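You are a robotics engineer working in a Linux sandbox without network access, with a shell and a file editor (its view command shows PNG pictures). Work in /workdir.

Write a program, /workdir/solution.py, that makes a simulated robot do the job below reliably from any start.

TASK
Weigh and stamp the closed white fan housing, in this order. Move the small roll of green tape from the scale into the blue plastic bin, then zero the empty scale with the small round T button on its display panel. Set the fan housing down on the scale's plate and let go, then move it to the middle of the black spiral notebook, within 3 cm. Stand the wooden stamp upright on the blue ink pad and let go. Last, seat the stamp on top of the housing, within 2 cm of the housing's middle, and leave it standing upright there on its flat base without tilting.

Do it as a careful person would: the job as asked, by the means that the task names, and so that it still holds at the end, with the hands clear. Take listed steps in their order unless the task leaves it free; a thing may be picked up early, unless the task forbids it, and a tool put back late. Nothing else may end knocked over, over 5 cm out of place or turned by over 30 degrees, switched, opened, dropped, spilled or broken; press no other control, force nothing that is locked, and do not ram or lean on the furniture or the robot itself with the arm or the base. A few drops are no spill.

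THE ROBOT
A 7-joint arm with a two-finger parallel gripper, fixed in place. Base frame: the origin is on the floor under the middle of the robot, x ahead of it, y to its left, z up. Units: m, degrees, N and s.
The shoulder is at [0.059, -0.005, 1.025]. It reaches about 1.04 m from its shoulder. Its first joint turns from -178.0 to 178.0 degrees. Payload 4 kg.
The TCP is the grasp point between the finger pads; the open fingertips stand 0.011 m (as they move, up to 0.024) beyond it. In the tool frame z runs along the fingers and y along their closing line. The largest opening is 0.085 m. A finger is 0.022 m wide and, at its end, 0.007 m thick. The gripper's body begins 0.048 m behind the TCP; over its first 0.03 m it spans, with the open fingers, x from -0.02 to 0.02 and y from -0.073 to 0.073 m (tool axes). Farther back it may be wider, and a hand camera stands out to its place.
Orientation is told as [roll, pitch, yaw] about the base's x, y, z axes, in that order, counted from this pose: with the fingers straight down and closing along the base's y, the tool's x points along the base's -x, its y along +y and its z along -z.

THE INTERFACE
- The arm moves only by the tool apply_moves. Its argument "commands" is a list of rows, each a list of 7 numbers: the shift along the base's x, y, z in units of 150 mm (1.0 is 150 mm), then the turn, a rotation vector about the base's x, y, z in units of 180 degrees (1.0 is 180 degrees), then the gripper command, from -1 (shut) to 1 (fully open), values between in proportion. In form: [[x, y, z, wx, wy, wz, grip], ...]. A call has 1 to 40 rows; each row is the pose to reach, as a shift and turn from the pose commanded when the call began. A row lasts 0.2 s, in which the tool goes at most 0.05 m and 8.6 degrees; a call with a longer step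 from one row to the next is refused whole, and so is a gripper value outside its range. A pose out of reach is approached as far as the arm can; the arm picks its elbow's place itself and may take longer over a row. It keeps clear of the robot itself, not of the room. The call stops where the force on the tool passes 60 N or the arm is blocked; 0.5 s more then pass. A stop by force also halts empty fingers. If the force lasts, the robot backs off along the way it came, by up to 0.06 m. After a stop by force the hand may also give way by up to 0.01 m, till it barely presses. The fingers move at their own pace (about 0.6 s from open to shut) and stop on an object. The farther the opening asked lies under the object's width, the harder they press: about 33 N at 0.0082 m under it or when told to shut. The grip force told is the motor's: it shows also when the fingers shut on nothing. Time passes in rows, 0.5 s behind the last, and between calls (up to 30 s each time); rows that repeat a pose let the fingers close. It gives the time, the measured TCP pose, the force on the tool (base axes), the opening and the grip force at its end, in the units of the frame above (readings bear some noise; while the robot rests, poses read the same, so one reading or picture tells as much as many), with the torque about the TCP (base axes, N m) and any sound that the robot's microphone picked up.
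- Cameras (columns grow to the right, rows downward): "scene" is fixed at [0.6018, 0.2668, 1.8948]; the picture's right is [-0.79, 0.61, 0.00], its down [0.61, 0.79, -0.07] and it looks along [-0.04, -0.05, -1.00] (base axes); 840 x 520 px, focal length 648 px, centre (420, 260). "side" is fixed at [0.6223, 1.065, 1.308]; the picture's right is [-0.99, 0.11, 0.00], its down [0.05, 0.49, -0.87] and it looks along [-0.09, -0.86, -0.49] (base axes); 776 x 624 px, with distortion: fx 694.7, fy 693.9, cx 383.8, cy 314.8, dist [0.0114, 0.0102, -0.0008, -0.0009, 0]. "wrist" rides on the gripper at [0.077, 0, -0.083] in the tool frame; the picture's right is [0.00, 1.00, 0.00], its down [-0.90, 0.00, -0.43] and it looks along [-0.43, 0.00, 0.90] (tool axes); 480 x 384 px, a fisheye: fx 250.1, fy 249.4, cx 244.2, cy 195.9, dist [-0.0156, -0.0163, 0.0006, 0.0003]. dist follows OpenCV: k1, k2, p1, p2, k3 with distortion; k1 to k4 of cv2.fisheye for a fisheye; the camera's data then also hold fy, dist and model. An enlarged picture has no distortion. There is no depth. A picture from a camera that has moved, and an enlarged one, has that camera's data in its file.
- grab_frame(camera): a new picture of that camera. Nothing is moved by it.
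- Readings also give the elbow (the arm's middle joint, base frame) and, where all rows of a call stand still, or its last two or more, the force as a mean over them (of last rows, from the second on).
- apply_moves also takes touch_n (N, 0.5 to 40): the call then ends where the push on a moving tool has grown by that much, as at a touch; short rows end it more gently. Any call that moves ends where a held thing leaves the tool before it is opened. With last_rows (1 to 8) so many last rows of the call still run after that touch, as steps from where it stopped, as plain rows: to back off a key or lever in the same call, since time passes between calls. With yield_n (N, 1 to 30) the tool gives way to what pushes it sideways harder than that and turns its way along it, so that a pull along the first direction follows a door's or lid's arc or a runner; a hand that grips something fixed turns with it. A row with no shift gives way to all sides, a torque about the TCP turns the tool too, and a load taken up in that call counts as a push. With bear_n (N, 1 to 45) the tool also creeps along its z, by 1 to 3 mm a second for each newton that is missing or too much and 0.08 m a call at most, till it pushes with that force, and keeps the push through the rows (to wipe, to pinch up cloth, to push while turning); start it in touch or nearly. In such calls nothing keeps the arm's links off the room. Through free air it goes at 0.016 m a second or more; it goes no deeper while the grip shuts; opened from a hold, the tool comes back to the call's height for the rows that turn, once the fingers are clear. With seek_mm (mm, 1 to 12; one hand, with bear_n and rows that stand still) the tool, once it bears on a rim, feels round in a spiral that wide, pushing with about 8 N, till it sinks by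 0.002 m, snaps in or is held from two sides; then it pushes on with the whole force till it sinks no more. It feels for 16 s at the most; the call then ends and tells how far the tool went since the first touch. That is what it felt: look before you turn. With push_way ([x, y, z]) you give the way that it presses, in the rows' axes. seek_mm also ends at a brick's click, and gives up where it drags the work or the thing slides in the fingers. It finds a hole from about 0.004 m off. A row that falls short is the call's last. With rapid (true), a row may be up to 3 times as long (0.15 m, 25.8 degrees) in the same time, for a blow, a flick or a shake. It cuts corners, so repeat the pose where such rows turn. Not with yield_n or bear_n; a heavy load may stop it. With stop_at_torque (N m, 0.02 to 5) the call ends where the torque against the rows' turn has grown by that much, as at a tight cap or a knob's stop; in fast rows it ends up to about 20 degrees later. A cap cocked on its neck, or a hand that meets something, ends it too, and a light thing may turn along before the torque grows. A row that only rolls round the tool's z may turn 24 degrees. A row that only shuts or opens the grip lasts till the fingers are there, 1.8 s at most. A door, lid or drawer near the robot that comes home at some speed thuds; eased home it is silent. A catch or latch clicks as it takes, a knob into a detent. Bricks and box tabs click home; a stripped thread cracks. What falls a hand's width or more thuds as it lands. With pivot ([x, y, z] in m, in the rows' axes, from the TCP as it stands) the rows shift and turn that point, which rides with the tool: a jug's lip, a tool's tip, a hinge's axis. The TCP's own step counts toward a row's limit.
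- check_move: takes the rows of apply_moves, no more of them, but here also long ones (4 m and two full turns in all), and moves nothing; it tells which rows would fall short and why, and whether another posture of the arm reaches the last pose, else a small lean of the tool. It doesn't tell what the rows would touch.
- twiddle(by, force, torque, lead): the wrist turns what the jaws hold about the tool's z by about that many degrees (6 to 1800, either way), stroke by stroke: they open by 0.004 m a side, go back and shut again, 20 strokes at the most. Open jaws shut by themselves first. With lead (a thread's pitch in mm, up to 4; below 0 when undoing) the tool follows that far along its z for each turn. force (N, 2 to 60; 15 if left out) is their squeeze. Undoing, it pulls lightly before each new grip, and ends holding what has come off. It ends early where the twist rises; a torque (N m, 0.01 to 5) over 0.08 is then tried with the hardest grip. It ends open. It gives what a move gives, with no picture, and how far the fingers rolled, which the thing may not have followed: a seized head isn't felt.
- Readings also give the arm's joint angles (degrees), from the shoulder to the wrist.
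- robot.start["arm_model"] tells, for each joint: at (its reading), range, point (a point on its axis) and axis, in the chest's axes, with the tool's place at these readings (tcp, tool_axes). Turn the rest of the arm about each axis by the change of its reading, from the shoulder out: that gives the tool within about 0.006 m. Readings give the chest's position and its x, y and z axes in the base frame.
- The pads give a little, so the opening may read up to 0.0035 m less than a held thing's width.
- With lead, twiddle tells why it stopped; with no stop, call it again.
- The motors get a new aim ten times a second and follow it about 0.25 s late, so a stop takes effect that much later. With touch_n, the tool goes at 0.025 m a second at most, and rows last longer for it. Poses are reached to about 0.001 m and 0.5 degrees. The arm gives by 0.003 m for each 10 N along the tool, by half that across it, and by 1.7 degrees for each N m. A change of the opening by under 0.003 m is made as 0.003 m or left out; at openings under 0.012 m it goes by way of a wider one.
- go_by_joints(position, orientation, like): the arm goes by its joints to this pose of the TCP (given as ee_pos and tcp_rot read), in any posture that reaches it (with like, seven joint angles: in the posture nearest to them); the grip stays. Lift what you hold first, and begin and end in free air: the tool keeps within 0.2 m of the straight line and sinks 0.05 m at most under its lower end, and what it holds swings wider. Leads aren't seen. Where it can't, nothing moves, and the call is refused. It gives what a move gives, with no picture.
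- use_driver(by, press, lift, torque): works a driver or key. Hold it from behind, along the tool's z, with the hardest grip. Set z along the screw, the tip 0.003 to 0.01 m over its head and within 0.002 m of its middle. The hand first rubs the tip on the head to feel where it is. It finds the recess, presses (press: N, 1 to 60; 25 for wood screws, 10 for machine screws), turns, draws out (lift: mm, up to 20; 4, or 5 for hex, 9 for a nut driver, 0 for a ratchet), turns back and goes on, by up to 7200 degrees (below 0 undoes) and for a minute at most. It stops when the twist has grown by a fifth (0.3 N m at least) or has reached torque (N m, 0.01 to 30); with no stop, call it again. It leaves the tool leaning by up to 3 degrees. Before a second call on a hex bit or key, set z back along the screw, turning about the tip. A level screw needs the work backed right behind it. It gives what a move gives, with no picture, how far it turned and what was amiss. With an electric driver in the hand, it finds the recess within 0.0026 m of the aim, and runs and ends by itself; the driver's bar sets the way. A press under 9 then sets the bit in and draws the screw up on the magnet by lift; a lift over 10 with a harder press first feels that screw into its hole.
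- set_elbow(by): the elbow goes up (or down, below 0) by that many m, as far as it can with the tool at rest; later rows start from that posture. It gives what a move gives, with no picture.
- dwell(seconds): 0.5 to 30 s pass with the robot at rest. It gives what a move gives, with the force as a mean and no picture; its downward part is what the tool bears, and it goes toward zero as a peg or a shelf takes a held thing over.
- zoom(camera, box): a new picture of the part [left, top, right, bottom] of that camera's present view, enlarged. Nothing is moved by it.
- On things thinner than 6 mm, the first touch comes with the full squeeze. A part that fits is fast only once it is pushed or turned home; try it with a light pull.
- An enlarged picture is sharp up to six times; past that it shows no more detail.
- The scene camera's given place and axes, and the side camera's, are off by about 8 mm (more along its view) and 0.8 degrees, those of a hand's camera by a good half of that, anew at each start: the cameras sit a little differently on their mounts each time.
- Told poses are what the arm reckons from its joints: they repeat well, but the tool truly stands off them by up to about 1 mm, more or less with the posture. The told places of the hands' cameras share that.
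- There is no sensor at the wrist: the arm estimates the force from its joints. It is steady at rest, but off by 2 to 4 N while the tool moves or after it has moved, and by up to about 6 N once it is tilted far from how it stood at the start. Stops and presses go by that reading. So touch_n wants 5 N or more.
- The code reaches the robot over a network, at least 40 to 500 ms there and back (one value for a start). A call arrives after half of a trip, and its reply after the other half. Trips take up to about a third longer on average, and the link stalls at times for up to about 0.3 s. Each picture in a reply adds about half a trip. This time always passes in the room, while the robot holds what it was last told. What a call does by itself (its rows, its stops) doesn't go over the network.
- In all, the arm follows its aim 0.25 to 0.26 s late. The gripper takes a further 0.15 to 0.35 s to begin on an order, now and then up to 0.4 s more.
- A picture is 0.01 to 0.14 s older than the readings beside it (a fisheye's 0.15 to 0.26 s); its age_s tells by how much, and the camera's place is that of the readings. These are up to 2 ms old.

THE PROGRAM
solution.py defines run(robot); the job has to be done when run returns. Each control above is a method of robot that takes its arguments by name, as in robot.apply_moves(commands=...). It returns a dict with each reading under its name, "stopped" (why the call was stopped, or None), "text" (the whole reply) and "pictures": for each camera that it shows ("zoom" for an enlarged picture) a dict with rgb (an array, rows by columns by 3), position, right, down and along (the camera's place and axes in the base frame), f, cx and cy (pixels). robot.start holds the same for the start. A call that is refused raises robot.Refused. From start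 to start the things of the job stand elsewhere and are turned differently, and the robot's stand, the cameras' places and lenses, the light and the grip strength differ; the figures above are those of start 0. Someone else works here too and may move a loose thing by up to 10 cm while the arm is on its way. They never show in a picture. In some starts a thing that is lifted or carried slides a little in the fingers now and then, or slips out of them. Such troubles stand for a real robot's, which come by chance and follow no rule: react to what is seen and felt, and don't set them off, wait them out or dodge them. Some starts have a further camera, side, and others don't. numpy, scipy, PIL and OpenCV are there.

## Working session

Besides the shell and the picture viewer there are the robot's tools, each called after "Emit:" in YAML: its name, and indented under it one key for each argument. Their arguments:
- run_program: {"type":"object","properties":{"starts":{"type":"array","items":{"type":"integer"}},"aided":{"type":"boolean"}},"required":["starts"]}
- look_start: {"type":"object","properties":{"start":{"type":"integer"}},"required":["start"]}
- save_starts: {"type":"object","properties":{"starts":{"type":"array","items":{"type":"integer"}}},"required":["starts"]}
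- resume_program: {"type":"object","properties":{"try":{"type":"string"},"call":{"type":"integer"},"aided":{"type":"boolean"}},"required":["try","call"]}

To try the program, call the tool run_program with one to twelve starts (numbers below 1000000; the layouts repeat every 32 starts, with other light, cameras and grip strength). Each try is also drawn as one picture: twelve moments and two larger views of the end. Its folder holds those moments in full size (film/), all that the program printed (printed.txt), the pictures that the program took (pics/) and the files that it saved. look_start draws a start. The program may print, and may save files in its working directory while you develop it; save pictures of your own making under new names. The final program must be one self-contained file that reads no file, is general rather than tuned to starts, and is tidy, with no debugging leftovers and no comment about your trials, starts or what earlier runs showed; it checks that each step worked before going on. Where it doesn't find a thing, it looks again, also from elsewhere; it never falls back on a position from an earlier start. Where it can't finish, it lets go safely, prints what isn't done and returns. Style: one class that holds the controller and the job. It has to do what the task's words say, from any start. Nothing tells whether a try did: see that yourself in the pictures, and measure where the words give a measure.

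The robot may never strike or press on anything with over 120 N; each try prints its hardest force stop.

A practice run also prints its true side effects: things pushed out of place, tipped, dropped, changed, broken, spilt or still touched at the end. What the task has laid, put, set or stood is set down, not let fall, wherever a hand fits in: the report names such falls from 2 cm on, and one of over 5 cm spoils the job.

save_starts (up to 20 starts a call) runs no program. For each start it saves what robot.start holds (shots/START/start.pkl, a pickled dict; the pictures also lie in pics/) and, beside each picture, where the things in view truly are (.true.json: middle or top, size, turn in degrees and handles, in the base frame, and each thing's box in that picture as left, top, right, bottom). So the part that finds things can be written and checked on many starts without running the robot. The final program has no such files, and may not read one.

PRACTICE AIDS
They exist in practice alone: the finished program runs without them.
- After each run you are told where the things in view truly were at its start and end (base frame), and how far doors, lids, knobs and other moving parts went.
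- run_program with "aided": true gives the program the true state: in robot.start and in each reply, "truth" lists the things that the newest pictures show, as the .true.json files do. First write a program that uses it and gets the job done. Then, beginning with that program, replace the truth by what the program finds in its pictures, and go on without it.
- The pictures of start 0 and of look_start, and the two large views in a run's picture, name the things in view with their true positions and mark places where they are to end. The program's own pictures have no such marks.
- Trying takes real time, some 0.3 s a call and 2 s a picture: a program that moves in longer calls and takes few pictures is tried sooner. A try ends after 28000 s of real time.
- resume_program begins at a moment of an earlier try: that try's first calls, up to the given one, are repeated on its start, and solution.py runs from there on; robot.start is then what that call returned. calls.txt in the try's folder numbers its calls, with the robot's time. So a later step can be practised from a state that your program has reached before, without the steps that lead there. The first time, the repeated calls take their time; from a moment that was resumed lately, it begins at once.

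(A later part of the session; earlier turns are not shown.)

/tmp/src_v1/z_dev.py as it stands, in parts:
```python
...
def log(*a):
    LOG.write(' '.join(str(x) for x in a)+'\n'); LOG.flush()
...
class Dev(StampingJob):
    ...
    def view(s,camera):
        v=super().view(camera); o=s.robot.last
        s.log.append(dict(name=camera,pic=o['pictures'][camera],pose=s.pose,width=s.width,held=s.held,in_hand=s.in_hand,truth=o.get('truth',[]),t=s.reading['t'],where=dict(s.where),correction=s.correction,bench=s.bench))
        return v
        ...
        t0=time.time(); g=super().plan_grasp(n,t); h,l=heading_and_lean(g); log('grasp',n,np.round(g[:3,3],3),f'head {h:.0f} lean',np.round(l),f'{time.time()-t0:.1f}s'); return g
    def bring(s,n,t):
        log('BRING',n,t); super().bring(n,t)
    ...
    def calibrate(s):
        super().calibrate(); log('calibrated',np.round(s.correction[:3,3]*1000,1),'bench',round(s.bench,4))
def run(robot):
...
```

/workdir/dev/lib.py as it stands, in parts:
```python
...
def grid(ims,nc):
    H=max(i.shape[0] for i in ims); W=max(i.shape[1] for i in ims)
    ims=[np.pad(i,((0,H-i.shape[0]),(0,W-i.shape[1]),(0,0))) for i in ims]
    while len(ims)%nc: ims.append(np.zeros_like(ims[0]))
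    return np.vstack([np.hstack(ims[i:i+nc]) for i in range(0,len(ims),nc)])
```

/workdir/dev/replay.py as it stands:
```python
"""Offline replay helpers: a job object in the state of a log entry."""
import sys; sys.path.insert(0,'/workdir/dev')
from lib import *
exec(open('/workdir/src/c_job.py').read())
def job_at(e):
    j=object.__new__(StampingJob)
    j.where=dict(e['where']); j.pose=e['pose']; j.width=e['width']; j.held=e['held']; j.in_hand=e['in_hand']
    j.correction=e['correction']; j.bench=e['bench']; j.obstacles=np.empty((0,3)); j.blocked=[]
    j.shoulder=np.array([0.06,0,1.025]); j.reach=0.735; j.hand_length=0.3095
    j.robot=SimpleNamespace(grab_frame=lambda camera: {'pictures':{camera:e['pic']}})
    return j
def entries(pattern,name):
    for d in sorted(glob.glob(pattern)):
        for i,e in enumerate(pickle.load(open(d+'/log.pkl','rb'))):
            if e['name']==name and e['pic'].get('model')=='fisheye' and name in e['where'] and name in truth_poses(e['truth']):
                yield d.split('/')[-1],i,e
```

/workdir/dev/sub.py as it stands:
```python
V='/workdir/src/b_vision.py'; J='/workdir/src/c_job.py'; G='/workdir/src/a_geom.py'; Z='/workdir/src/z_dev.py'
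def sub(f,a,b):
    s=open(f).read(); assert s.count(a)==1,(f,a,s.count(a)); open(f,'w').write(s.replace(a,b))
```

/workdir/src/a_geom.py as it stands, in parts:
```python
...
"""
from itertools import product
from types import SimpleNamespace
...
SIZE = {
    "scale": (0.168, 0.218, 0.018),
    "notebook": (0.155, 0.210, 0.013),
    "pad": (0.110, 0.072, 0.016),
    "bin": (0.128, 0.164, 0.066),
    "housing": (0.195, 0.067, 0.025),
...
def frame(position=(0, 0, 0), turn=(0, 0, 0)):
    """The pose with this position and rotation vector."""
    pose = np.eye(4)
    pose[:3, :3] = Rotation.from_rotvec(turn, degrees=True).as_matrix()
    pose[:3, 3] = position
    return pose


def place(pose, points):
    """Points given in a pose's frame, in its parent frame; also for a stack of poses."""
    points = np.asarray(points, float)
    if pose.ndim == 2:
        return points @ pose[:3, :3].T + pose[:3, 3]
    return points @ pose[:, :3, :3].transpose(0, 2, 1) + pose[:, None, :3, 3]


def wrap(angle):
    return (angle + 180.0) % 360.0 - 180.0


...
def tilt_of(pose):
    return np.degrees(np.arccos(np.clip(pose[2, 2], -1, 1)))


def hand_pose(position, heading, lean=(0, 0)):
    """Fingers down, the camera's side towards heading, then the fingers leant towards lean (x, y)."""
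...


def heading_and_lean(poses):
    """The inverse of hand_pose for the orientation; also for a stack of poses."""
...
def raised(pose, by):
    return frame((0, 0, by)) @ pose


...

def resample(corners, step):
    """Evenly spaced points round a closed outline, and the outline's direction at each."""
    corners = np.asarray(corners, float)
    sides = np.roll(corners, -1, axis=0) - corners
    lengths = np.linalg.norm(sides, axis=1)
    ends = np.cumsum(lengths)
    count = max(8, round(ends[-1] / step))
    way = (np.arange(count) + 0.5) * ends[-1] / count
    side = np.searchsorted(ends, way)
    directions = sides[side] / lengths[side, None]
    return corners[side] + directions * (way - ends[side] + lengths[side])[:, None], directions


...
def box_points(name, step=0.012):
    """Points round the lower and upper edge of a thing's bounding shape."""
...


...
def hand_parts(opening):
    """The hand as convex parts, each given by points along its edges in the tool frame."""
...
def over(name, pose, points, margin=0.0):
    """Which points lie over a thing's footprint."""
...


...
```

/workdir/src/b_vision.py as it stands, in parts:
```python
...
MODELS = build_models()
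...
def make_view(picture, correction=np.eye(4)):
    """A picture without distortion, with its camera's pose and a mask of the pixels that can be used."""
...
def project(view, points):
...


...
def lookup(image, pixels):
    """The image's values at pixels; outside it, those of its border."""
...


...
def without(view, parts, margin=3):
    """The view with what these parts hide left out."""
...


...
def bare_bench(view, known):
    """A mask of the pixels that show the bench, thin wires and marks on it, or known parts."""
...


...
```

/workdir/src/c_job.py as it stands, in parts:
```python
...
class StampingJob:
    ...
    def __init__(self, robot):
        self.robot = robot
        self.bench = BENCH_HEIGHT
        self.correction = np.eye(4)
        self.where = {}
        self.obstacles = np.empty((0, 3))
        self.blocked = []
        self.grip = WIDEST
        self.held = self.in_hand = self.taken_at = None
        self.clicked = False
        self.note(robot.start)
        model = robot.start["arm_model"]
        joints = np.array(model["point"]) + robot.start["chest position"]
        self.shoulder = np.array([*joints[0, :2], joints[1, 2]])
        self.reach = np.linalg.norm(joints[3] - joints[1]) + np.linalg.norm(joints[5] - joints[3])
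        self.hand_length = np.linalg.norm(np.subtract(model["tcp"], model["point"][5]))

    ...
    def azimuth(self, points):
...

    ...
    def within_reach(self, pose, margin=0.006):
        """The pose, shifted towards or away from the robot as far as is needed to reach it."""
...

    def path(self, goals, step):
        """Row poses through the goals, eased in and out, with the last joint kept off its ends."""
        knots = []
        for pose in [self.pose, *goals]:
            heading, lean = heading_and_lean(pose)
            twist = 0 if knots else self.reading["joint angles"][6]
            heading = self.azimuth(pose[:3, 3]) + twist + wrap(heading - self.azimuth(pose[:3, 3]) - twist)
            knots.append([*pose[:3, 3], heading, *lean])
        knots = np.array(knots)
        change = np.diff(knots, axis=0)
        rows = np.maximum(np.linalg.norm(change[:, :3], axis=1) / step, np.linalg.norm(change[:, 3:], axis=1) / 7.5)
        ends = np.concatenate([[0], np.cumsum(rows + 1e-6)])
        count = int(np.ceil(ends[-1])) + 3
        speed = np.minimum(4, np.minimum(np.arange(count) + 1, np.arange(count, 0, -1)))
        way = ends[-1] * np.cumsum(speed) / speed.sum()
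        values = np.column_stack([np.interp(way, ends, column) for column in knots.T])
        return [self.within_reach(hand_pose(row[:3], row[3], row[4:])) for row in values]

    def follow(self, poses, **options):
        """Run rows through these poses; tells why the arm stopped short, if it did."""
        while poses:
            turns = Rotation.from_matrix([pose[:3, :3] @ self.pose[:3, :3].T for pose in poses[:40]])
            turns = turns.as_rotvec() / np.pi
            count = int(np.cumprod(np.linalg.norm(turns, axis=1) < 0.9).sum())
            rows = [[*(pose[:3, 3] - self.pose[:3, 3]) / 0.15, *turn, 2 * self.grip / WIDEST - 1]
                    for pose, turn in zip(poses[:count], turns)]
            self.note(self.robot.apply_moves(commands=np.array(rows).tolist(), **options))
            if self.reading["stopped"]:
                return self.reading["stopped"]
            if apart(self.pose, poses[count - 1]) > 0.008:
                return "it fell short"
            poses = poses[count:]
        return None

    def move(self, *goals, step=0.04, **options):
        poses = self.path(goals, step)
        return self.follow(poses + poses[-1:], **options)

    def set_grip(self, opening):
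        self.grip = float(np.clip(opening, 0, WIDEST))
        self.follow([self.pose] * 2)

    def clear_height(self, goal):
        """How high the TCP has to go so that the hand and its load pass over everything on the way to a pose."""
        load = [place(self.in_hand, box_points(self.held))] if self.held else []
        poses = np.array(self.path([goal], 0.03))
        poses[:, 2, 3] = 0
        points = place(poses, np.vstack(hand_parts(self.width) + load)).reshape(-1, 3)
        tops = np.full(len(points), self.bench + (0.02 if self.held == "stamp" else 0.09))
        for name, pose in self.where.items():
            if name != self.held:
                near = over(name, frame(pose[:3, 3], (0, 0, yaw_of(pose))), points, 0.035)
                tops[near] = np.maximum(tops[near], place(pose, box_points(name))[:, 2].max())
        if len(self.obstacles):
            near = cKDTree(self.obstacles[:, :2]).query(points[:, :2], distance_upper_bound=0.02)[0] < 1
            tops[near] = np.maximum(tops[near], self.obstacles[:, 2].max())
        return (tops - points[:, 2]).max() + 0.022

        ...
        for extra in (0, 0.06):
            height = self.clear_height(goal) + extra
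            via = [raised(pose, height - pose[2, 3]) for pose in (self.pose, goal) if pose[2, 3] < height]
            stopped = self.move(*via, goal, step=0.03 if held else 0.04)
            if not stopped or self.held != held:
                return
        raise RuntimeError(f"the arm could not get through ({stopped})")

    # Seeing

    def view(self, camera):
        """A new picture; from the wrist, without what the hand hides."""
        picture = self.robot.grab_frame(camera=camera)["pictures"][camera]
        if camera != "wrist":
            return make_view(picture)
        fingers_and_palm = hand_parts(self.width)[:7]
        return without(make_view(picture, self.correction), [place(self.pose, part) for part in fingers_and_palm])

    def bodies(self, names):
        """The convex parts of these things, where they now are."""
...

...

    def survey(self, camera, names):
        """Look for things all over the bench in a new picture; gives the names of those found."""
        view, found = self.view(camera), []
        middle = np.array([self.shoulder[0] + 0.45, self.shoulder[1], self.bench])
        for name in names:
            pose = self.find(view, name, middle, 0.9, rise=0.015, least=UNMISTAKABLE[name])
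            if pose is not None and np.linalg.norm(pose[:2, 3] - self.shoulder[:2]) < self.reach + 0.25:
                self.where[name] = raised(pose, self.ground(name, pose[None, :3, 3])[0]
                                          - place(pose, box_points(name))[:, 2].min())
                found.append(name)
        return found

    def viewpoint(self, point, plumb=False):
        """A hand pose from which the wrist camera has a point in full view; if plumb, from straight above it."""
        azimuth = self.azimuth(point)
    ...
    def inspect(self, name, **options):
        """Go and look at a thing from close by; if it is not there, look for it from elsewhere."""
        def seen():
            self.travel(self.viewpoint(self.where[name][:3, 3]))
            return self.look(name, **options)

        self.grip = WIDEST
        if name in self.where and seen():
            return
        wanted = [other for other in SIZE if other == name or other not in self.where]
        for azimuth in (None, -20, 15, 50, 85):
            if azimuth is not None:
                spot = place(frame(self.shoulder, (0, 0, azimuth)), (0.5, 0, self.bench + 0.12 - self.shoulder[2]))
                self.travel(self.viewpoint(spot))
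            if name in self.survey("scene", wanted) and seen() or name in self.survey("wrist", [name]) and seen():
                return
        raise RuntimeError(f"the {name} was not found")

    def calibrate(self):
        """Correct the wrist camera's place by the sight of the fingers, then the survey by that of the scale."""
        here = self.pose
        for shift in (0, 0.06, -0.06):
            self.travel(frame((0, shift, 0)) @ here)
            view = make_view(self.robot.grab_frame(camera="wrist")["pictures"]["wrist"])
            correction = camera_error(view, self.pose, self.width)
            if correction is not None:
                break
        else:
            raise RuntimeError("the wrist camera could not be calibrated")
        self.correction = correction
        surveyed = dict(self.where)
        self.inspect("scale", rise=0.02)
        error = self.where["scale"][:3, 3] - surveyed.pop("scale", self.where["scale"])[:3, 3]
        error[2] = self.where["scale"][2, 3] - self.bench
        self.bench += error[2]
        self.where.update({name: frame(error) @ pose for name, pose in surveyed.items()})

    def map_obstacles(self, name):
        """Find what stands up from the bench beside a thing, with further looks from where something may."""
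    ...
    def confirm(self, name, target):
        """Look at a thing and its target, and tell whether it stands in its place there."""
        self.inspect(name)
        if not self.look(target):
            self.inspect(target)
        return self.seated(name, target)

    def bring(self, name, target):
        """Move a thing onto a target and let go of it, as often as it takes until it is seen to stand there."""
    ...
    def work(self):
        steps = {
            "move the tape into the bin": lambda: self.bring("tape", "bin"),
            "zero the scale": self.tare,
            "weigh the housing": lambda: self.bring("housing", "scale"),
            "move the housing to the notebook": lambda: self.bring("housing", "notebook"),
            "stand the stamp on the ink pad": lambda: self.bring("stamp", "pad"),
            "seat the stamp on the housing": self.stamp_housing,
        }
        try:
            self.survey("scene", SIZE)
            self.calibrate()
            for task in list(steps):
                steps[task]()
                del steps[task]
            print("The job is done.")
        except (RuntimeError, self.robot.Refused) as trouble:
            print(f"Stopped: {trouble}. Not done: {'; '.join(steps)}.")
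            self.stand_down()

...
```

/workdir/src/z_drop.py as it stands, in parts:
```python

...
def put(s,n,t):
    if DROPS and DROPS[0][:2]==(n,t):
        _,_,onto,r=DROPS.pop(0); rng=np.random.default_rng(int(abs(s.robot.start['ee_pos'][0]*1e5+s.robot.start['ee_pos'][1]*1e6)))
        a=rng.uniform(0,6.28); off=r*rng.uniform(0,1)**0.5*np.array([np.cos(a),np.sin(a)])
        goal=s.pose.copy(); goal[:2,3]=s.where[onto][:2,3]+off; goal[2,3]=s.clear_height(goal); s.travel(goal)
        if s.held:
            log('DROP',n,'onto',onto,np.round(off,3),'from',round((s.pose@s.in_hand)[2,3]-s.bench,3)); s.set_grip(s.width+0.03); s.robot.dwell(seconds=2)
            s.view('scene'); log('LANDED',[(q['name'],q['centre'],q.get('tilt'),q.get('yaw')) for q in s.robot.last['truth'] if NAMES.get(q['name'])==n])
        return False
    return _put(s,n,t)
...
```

Emit:
run_program:
  starts: [17,21,42,69]
  aided: true

```text
start 17: the program ran to its end; ended at 227 s after 81 calls; force stops 0; side effects: shell belt tipped; shell belt was dropped, not set down; closed fan housing was let fall 3 cm into its place; picture: runs/015_start17/film.png
truly, at the start (base frame, m): insulating tape middle [0.748, 0.0, 0.787], turned -90.0 degrees; parts bin middle [0.669, 0.216, 0.793], turned -114.0 degrees; bench scale tare button middle [0.644, -0.055, 0.779], slid to -0.0 (shut 0.0, open 0.002); closed fan housing middle [0.711, 0.418, 0.773], turned -90.0 degrees; bench scale pan top [0.748, 0.0, 0.778], turned -90.0 degrees; log book middle [0.421, 0.483, 0.766], turned 20.0 degrees; rubber stamp middle [0.356, 0.038, 0.798], turned -90.0 degrees; ink pad top [0.441, -0.03, 0.774], turned 178.0 degrees; ink pad middle [0.44, -0.066, 0.768], turned 178.0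 degrees; fan wheel middle [0.716, 0.349, 0.772], turned to -0.0 degrees (shut 0.0, open 360.0)
truly, at the end (base frame, m): insulating tape middle [0.677, 0.213, 0.773], turned 53.0 degrees; parts bin middle [0.669, 0.216, 0.793], turned -114.0 degrees; bench scale tare button middle [0.644, -0.055, 0.779], slid to -0.0 (shut 0.0, open 0.002); closed fan housing middle [0.828, 0.297, 0.773], turned -81.0 degrees; bench scale pan top [0.748, 0.0, 0.778], turned -90.0 degrees; log book middle [0.421, 0.483, 0.766], turned 20.0 degrees; rubber stamp middle [0.356, 0.038, 0.798], turned -90.0 degrees; ink pad top [0.441, -0.03, 0.774], turned 178.0 degrees
truly, parts that move: bench scale tare button slides from 0 (shut) to 2 (open) mm: -0 at the start, -0 to 2 on the way, -0 at the end; fan wheel turns from 0 (shut) to 360 (open) degrees: -0 at the start, -0.1 to 10.5 on the way, 10.5 at the end; speed dial turns from -50 (shut) to 50 (open) degrees: 0 at the start, 0 to 0 on the way, 0 at the end; reset button slides from 0 (shut) to 4 (open) mm: -0 at the start, -0 to -0 on the way, -0 at the end; packing carton left flap turns from 0 (shut) to 130 (open) degrees: 100 at the start, 100 to 100 on the way, 100 at the end; emergency stop slides from 0 (shut) to 5 (open) mm: 0 at the start, 0 to 0 on the way, 0 at the end; stop button slides from 0 (shut) to 4 (open) mm: -0 at the start, -0 to -0 on the way, -0 at the end; start button slides from 0 (shut) to 4 (open) mm: -0 at the start, -0 to -0 on the way, -0 at the end
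The tape slipped out of the fingers.
The housing slipped out of the fingers.
Stopped: the housing was not found. Not done: weigh the housing; move the housing to the notebook; stand the stamp on the ink pad; seat the stamp on the housing.

start 21: the program ran to its end; ended at 263 s after 97 calls; force stops 0; side effects: none; picture: runs/015_start21/film.png
truly, at the start (base frame, m): insulating tape middle [0.698, -0.05, 0.787], turned -90.0 degrees; parts bin middle [0.53, 0.192, 0.793], turned -38.0 degrees; bench scale tare button middle [0.594, -0.105, 0.779], slid to -0.0 (shut 0.0, open 0.002); closed fan housing middle [0.677, 0.369, 0.773], turned -90.0 degrees; bench scale pan top [0.698, -0.05, 0.778], turned -90.0 degrees; log book middle [0.402, 0.471, 0.766], turned -8.0 degrees; rubber stamp middle [0.329, -0.033, 0.798], turned -90.0 degrees; ink pad top [0.352, 0.082, 0.774], turned -2.0 degrees; ink pad middle [0.353, 0.118, 0.768], turned -2.0 degrees; fan wheel middle [0.682, 0.3, 0.772], turned to 0.0 degrees (shut 0.0, open 360.0)
truly, at the end (base frame, m): insulating tape middle [0.535, 0.201, 0.773], turned -78.0 degrees; parts bin middle [0.53, 0.193, 0.793], turned -38.0 degrees; bench scale tare button middle [0.594, -0.105, 0.779], slid to -0.0 (shut 0.0, open 0.002); closed fan housing middle [0.5, 0.142, 0.839], turned -98.0 degrees; bench scale pan top [0.698, -0.05, 0.778], turned -90.0 degrees; log book middle [0.402, 0.471, 0.766], turned -8.0 degrees; rubber stamp middle [0.329, -0.033, 0.798], turned -90.0 degrees; ink pad top [0.352, 0.082, 0.774], turned -2.0 degrees; fan wheel middle [0.496, 0.073, 0.838], turned to 0.8 degrees (shut 0.0, open 360.0); ink pad middle [0.353, 0.118, 0.768], turned -2.0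 degrees; bench scale middle [0.68, -0.05, 0.769], turned -90.0 degrees
truly, parts that move: bench scale tare button slides from 0 (shut) to 2 (open) mm: -0 at the start, -0 to 2 on the way, -0 at the end; fan wheel turns from 0 (shut) to 360 (open) degrees: 0 at the start, 0 to 0.8 on the way, 0.8 at the end; speed dial turns from -50 (shut) to 50 (open) degrees: 0 at the start, 0 to 0 on the way, 0 at the end; reset button slides from 0 (shut) to 4 (open) mm: -0 at the start, -0 to -0 on the way, -0 at the end; emergency stop slides from 0 (shut) to 5 (open) mm: 0 at the start, 0 to 0 on the way, 0 at the end; stop button slides from 0 (shut) to 4 (open) mm: -0 at the start, -0 to -0 on the way, -0 at the end; packing carton left flap turns from 0 (shut) to 130 (open) degrees: 100 at the start, 100 to 100 on the way, 100 at the end; start button slides from 0 (shut) to 4 (open) mm: -0 at the start, -0 to -0 on the way, -0 at the end
The tape slipped out of the fingers.
The housing slipped out of the fingers.
Stopped: the housing was not found. Not done: weigh the housing; move the housing to the notebook; stand the stamp on the ink pad; seat the stamp on the housing.

start 42: the program ran to its end; ended at 242 s after 86 calls; force stops 0; side effects: shell belt tipped; shell belt was dropped, not set down; closed fan housing was let fall 6 cm into its place; picture: runs/015_start42/film.png
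truly, at the start (base frame, m): insulating tape middle [0.698, 0.0, 0.787], turned -90.0 degrees; parts bin middle [0.753, 0.235, 0.793], turned 178.0 degrees; bench scale tare button middle [0.594, -0.055, 0.779], slid to -0.0 (shut 0.0, open 0.002); closed fan housing middle [0.629, 0.474, 0.773], turned -90.0 degrees; bench scale pan top [0.698, 0.0, 0.778], turned -90.0 degrees; log book middle [0.394, 0.446, 0.766], turned -156.0 degrees; rubber stamp middle [0.305, 0.162, 0.798], turned -90.0 degrees; ink pad top [0.472, 0.22, 0.774], turned -91.0 degrees; ink pad middle [0.508, 0.22, 0.768], turned -91.0 degrees; bench scale middle [0.68, 0.0, 0.769], turned -90.0 degrees
truly, at the end (base frame, m): insulating tape middle [0.774, 0.244, 0.773], turned -86.0 degrees; parts bin middle [0.753, 0.235, 0.793], turned 178.0 degrees; bench scale tare button middle [0.594, -0.055, 0.779], slid to -0.0 (shut 0.0, open 0.002); closed fan housing middle [0.713, 0.257, 0.823], turned -82.0 degrees; bench scale pan top [0.698, 0.0, 0.778], turned -90.0 degrees; log book middle [0.394, 0.446, 0.766], turned -156.0 degrees; rubber stamp middle [0.305, 0.162, 0.798], turned -90.0 degrees; ink pad top [0.47, 0.22, 0.774], turned -90.0 degrees
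truly, parts that move: bench scale tare button slides from 0 (shut) to 2 (open) mm: -0 at the start, -0 to 2 on the way, -0 at the end; packing carton left flap turns from 0 (shut) to 130 (open) degrees: 100 at the start, 100 to 100 on the way, 100 at the end; speed dial turns from -50 (shut) to 50 (open) degrees: 0 at the start, 0 to 0 on the way, 0 at the end; emergency stop slides from 0 (shut) to 5 (open) mm: 0 at the start, 0 to 0 on the way, 0 at the end; stop button slides from 0 (shut) to 4 (open) mm: -0 at the start, -0 to -0 on the way, -0 at the end; start button slides from 0 (shut) to 4 (open) mm: -0 at the start, -0 to -0 on the way, -0 at the end; main switch turns from 0 (shut) to 90 (open) degrees: 0 at the start, 0 to 0 on the way, 0 at the end; packing carton front flap turns from 0 (shut) to 130 (open) degrees: 105 at the start, 105 to 105 on the way, 105 at the end
The tape slipped out of the fingers.
The housing slipped out of the fingers.
Stopped: the housing was not found. Not done: weigh the housing; move the housing to the notebook; stand the stamp on the ink pad; seat the stamp on the housing.

start 69: the program ran to its end; ended at 213 s after 89 calls; force stops 0; side effects: shell belt was dropped, not set down; closed fan housing was let fall 7 cm into its place; picture: runs/015_start69/film.png
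truly, at the start (base frame, m): insulating tape middle [0.698, 0.0, 0.787], turned -90.0 degrees; parts bin middle [0.595, 0.3, 0.793], turned -56.0 degrees; bench scale tare button middle [0.594, -0.055, 0.779], slid to -0.0 (shut 0.0, open 0.002); closed fan housing middle [0.432, 0.327, 0.773], turned -90.0 degrees; bench scale pan top [0.698, 0.0, 0.778], turned -90.0 degrees; log book middle [0.398, 0.544, 0.766], turned 75.0 degrees; rubber stamp middle [0.324, 0.147, 0.798], turned -90.0 degrees; ink pad top [0.468, -0.046, 0.774], turned 6.0 degrees; fan wheel middle [0.437, 0.258, 0.772], turned to -0.0 degrees (shut 0.0, open 360.0)
truly, at the end (base frame, m): insulating tape middle [0.58, 0.29, 0.773], turned -83.0 degrees; parts bin middle [0.596, 0.3, 0.793], turned -56.0 degrees; bench scale tare button middle [0.594, -0.055, 0.779], slid to -0.0 (shut 0.0, open 0.002); closed fan housing middle [0.574, 0.293, 0.814], turned -138.0 degrees; bench scale pan top [0.698, 0.0, 0.778], turned -90.0 degrees; log book middle [0.398, 0.544, 0.766], turned 75.0 degrees; rubber stamp middle [0.324, 0.147, 0.798], turned -90.0 degrees; ink pad top [0.468, -0.046, 0.774], turned 6.0 degrees; fan wheel middle [0.529, 0.246, 0.841], turned to -9.9 degrees (shut 0.0, open 360.0); ink pad middle [0.464, -0.01, 0.768], turned 6.0 degrees; bench scale middle [0.68, 0.0, 0.769], turned -90.0 degrees; run button middle [0.821, 0.451, 0.785], slid to -0.0 (shut 0.0, open 0.004); green-ringed battery plug middle [0.677, 0.578, 0.762], turned -53.0 degrees; battery lead middle [0.622, 0.612, 0.762]; mode dial middle [0.816, 0.515, 0.785], turned to -60.0 degrees (shut -60.0, open 60.0)
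truly, parts that move: bench scale tare button slides from 0 (shut) to 2 (open) mm: -0 at the start, -0 to 2 on the way, -0 at the end; fan wheel turns from 0 (shut) to 360 (open) degrees: -0 at the start, -9.9 to -0 on the way, -9.9 at the end; packing carton left flap turns from 0 (shut) to 130 (open) degrees: 100 at the start, 100 to 100 on the way, 100 at the end; reset button slides from 0 (shut) to 4 (open) mm: -0 at the start, -0 to -0 on the way, -0 at the end; packing carton front flap turns from 0 (shut) to 130 (open) degrees: 105 at the start, 105 to 105 on the way, 105 at the end; packing carton back flap turns from 0 (shut) to 130 (open) degrees: 95 at the start, 95 to 95 on the way, 95 at the end; run button slides from 0 (shut) to 4 (open) mm: -0 at the start, -0 to -0 on the way, -0 at the end; mode dial turns from -60 (shut) to 60 (open) degrees: -60 at the start, -60 to -60 on the way, -60 at the end
The tape slipped out of the fingers.
The housing slipped out of the fingers.
Stopped: the housing was not found. Not done: weigh the housing; move the housing to the notebook; stand the stamp on the ink pad; seat the stamp on the housing.
```

```bash
cd /workdir && for s in 17 21 42 69; do grep -E "DROP|LANDED" runs/015_start$s/dev.txt | cut -c1-160; done; cat > /tmp/x.py <<'EOF'
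import pickle,cv2,numpy as np,sys
sys.path.insert(0,'/workdir/dev')
from lib import grid
ims=[]
for s in (17,21,42,69):
    L=pickle.load(open(f'runs/015_start{s}/log.pkl','rb'))
    k=[i for i,e in enumerate(L) if e['name']=='scene'][-1]
    e=[e for e in L[k+1:] if e['name']=='housing'][0]
    ims.append(e['pic']['rgb'][:,:,::-1])
cv2.imwrite('/tmp/m.png',grid(ims,4))
EOF
python3 /tmp/x.py
```

```text
DROP tape onto bin [0.052 0.062] from 0.111
LANDED [('insulating tape', [0.68, 0.204, 0.773], 180, 53.0)]
DROP housing onto bin [0.032 0.038] from 0.112
LANDED [('closed fan housing', [0.828, 0.297, 0.773], 180, -81.0)]
DROP tape onto bin [-0.056 -0.08 ] from 0.112
LANDED [('insulating tape', [0.453, 0.101, 0.769], 180, -6.0)]
DROP housing onto bin [-0.035 -0.049] from 0.112
LANDED [('closed fan housing', [0.5, 0.142, 0.839], 0, -98.0)]
DROP tape onto bin [-0.082  0.014] from 0.112
LANDED [('insulating tape', [0.611, 0.242, 0.769], 180, -89.0)]
DROP housing onto bin [-0.05   0.009] from 0.113
LANDED [('closed fan housing', [0.713, 0.257, 0.823], 60, -82.0)]
DROP tape onto bin [-0.047 -0.074] from 0.113
LANDED [('insulating tape', [0.6, 0.278, 0.773], 180, -68.0)]
DROP housing onto bin [-0.029 -0.046] from 0.112
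LANDED [('closed fan housing', [0.574, 0.293, 0.814], 24, -138.0)]
```

View /tmp/m.png

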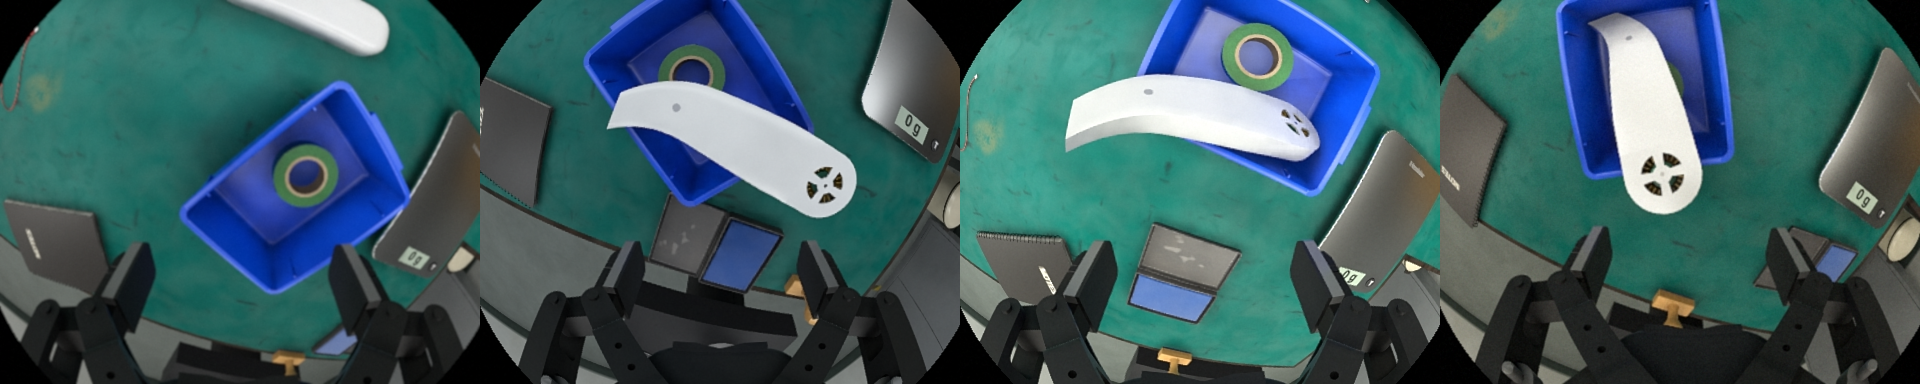

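```bash
cd /workdir
python3 - <<'EOF'
exec(open('dev/sub.py').read())
s=open(J).read()
a=s.index('    def path(self, goals, step):'); b=s.index('    def follow(self, poses')
s=s[:a]+'''    def waypoints(self, goals):
        """Position, heading and lean of the present pose and of each goal, with the last joint kept off its ends."""
        knots = []
        for pose in [self.pose, *goals]:
            heading, lean = heading_and_lean(pose)
            middle = self.azimuth(pose[:3, 3]) + (0 if knots else self.reading["joint angles"][6])
            knots.append([*pose[:3, 3], middle + wrap(heading - middle), *lean])
        return np.array(knots)

    def poses_at(self, waypoints):
        return [self.within_reach(hand_pose(point[:3], point[3], point[4:])) for point in waypoints]

'''+s[b:]
a=s.index('    def move(self, *goals'); b=s.index('    def set_grip(')
s=s[:a]+'''    def move(self, *goals, step, **options):
        return self.follow(self.poses_at(course(self.waypoints(goals), step)), **options)

'''+s[b:]
a=s.index('    def clear_height(self, goal):'); b=s.index('    # Seeing')
s=s[:a]+'''    def over_bench(self, points):
        """Which points lie over the bench, away from its edge and from things that are not of the job."""
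        ground = points * (1, 1, 0) + (0, 0, self.bench)
        return lookup(cv2.erode(self.bench_mask, np.ones((19, 19), np.uint8)), project(self.overview, ground)) > 0

    def near(self, name, points, margin):
        """Which points lie over a thing or within a margin of that."""
        pose = self.where[name]
        if tilt_of(pose) < 1:
            return over(name, pose, points, margin)
        middle = place(pose, (0, 0, SIZE[name][2] / 2))
        return np.linalg.norm(points[..., :2] - middle[:2], axis=-1) < max(SIZE[name]) / 2 + margin

    def clear_heights(self, poses):
        """How high the TCP has to be at each pose for the hand and its load to pass over everything."""
        load = [place(self.in_hand, box_points(self.held))] if self.held else []
        points = place(poses, np.vstack(hand_parts(self.width) + load))
        tops = self.bench + np.where(self.over_bench(points) & bool(load), 0.02, 0.09)
        for name, pose in self.where.items():
            if name != self.held:
                tops = np.maximum(tops, self.near(name, points, 0.03) * place(pose, box_points(name))[:, 2].max())
        if len(self.obstacles):
            near = cKDTree(self.obstacles[:, :2]).query(points[..., :2], distance_upper_bound=0.02)[0] < 1
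            tops = np.maximum(tops, near * self.obstacles[:, 2].max())
        return poses[:, 2, 3] + (tops - points[..., 2]).max(axis=1) + 0.025

    def detour(self, ends):
        """Waypoints that lead the load round the bin, the stamp and strange things, and keep it over the bench."""
        way = ends[1] - ends[0]
        aside = np.array([-way[1], way[0], 0, 0, 0, 0]) / max(np.hypot(*way[:2]), 0.1)
        routes = np.array([[ends[0], *(ends[0] + np.outer(shares, way) + shift * aside + (0, 0, 0, turn, 0, 0)), ends[1]]
                           for shares in combinations((0, 0.2, 0.4, 0.6, 0.8, 1), 2)
                           for shift in np.arange(-0.3, 0.31, 0.03) for turn in range(-90, 91, 30)])
        legs = np.diff(routes, axis=1)
        lengths = np.linalg.norm(legs[..., :2], axis=-1) + abs(legs[..., 3]) / 1500
        passed = routes[:, :-1, None] + legs[:, :, None] * np.linspace(0.05, 0.95, 10)[:, None]
        load = place(self.pose @ self.in_hand, box_points(self.held, 0.03) * (0.8, 0.8, 1))[::2] - ends[0, :3]
        spots = (passed[..., :2] @ (1, 1j))[..., None] \\
            + np.exp(1j * np.radians(passed[..., 3:4] - ends[0, 3])) * (load[:, :2] @ (1, 1j))
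        points = np.stack([spots.real, spots.imag, np.full(spots.shape, self.bench)], axis=-1)
        unsafe = 2.0 * ~self.over_bench(points)
        for name in {"bin", "stamp"} & set(self.where) - {self.held}:
            unsafe += 1.0 * self.near(name, points, 0.01) + 0.3 * self.near(name, points, 0.04)
        cost = (lengths * (1 + 20 * np.sqrt(unsafe.mean(axis=-1)).mean(axis=-1))).sum(axis=1)
        best = np.argsort(cost)[:300]
        strain = [self.strain(np.array([hand_pose(point[:3], point[3], point[4:]) for point in route[1:3]])).max()
                  for route in routes[best]]
        return routes[best[np.argmin(cost[best] + 0.05 * np.array(strain))]]

    def travel(self, goal):
        """Go to a pose over the tops of the things, a load no higher than needed; it ends early if that is lost."""
        held = self.held
        for extra in (0, 0.06):
            ends = self.waypoints([goal])
            route = np.vstack([ends[0], course(self.detour(ends) if held else ends, 0.02)])
            heights = np.maximum(self.clear_heights(np.array(self.poses_at(route))) + extra, route[:, 2])
            way = np.cumsum(np.linalg.norm(np.diff(route, axis=0, prepend=route[:1]) * (1, 1, 0, 0.002, 0, 0), axis=1))
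            route[:, 2] = (heights - 0.6 * np.maximum(abs(way[:, None] - way) - 0.02, 0)).max(axis=1)
            stopped = self.follow(self.poses_at(course(np.vstack([ends[0], route, ends[1]]), 0.03 if held else 0.04)))
            if not stopped or self.held != held:
                return
        raise RuntimeError(f"the arm could not get through ({stopped})")

'''+s[b:]
open(J,'w').write(s)
sub(G,'from itertools import product','from itertools import combinations, product')
sub(G,'''def resample(corners, step):''','''def course(waypoints, step):
    """Rows of position, heading and lean along waypoints, eased in and out and at rest at the end."""
    legs = np.diff(waypoints, axis=0)
    rows = np.maximum(np.linalg.norm(legs[:, :3], axis=1) / step, np.linalg.norm(legs[:, 3:], axis=1) / 7.5)
    ends = np.concatenate([[0], np.cumsum(rows + 1e-6)])
    count = int(np.ceil(ends[-1])) + 3
    speed = np.minimum(4, np.minimum(np.arange(count + 1) + 1, np.arange(count, -1, -1)))
    way = ends[-1] * np.cumsum(speed) / speed.sum()
    return np.column_stack([np.interp(way, ends, column) for column in waypoints.T])


def resample(corners, step):''')
sub(J,'''        self.correction = np.eye(4)
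''','''        self.correction = {"wrist": np.eye(4), "scene": np.eye(4)}
        self.overview, self.bench_mask = None, 0
''')
sub(J,'''        if camera != "wrist":
            return make_view(picture)
        fingers_and_palm = hand_parts(self.width)[:7]
        return without(make_view(picture, self.correction), [place(self.pose, part) for part in fingers_and_palm])
''','''        view = make_view(picture, self.correction[camera])
        if camera != "wrist":
            return view
        fingers_and_palm = hand_parts(self.width)[:7]
        return without(view, [place(self.pose, part) for part in fingers_and_palm])
''')
sub(J,'''        """Look for things all over the bench in a new picture; gives the names of those found."""
        view, found = self.view(camera), []
        middle = np.array([self.shoulder[0] + 0.45, self.shoulder[1], self.bench])
        for name in names:
''','''        """Look all over the bench for these things and for those not yet seen; gives the names of those found."""
        view, found = self.view(camera), []
        middle = np.array([self.shoulder[0] + 0.45, self.shoulder[1], self.bench])
        for name in [name for name in SIZE if name in names or name not in self.where]:
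''')
sub(J,'''                found.append(name)
        return found
''','''                found.append(name)
        if camera == "scene":
            self.overview, self.bench_mask = view, self.bench_mask | bare_bench(view, self.bodies(self.where))
        return found
''')
sub(J,'def survey(self, camera, names):','def survey(self, camera, *names):')
sub(J,'''        wanted = [other for other in SIZE if other == name or other not in self.where]
''','')
sub(J,'''if name in self.survey("scene", wanted) and seen() or name in self.survey("wrist", [name]) and seen():''','''if any(name in self.survey(camera, name) and seen() for camera in ("scene", "wrist")):''')
sub(J,'self.correction = correction','self.correction["wrist"] = correction')
sub(J,'''        self.where.update({name: frame(error) @ pose for name, pose in surveyed.items()})
''','''        self.where.update({name: frame(error) @ pose for name, pose in surveyed.items()})
        self.correction["scene"] = frame(error @ self.overview.pose[:3, :3])
''')
sub(J,'self.survey("scene", SIZE)','self.survey("scene")')
sub(J,'''            self.inspect(target)
            self.inspect(name)
            if target == "housing"''','''            self.inspect(target)
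            self.survey("scene")
            self.inspect(name)
            if target == "housing"''')
sub(J,'0)))\n        except','0)), step=0.02)\n        except')
sub(Z,"correction=s.correction,","correction=s.correction[camera],")
sub(Z,"np.round(s.correction[:3,3]*1000,1)","np.round(s.correction['wrist'][:3,3]*1000,1),np.round(s.correction['scene'][:3,3]*1000,1)")
sub(Z,"    def bring(s,n,t):","""    def detour(s,e):
        t0=time.time(); r=super().detour(e); log('detour',np.round(r[:,[0,1,3]],2).tolist(),f'{time.time()-t0:.1f}s'); return r
    def bring(s,n,t):""")
sub('/workdir/dev/replay.py',"j.correction=e['correction']","j.correction={'wrist':e['correction'],'scene':np.eye(4)}")
sub('/workdir/src/z_drop.py',"goal[2,3]=s.clear_height(goal); s.travel(goal)","goal[2,3]=s.clear_heights(goal[None])[0]; s.travel(goal)")
EOF
grep -n "self.move(" src/c_job.py | grep -v "step=" 
cat > dev/route.py <<'EOF'
"""Offline: draw the carry routes for logged runs on the scene picture."""
import sys; sys.path.insert(0,'/workdir/dev')
import replay; from replay import *
from multiprocessing import Pool
cv2.setNumThreads(1)
def one(d):
    L=pickle.load(open(d+'/log.pkl','rb')); v=make_view(L[0]['pic']); w=L[1]['where']
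    mask=bare_bench(v,[place(w[n],p) for n in w for p in MODELS[n].parts])
    err=L[2]['where']['scale'][:3,3]-w['scale'][:3,3]; v.pose=frame(err)@v.pose
    im=(v.rgb[:,:,::-1]*255*(0.6+0.4*cv2.erode(mask,np.ones((19,19),np.uint8))[...,None])).astype(np.uint8).copy(); info=[]
    for i,e in enumerate(L):
        if e['held'] and not L[i-1]['held'] and e['held']!='tape':
            j=job_at(e); j.overview,j.bench_mask=v,mask; goal=e['pose']; j.pose=raised(j.where[j.held]@np.linalg.inv(j.in_hand),0.02); j.reading={'joint angles':[0]*7}; out=[]
            j.follow=lambda poses,**k: out.extend(poses); t0=time.time(); j.travel(goal); col=[(0,0,255),(0,255,255),(255,0,255),(255,255,0)][len(info)%4]
            hs=[(p@j.in_hand)[2,3]-j.bench for p in out]; info.append(f"{j.held[0]} n{len(out)} h{np.median(hs)*100:.0f}/{max(hs)*100:.0f}")
            for p in out:
                q=p@j.in_hand; q[2,3]=j.bench; a,b=project(v,place(q,[(-SIZE[j.held][0]/2,0,0),(SIZE[j.held][0]/2,0,0)])).astype(int)
                cv2.line(im,tuple(a.tolist()),tuple(b.tolist()),col,1)
    c=project(v,np.mean([p[:3,3] for p in w.values()],axis=0)).astype(int); im=np.pad(im,((300,300),(300,300),(0,0)))[c[1]+70:c[1]+530,c[0]+60:c[0]+540].copy()
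    cv2.putText(im,d.split('start')[1]+' '+' '.join(info),(2,14),0,0.45,(255,255,255),1); return im
with Pool(2) as P: ims=P.map(one,[glob.glob(f'runs/0[01][0189]_start{s}')[-1] for s in sys.argv[1:]],1)
cv2.imwrite('/tmp/m.png',grid(ims,4))
EOF
time python3 dev/route.py 1 3 5 8 10 16 24 30
```

```text
real	0m4.598s
user	0m7.523s
sys	0m1.101s
```

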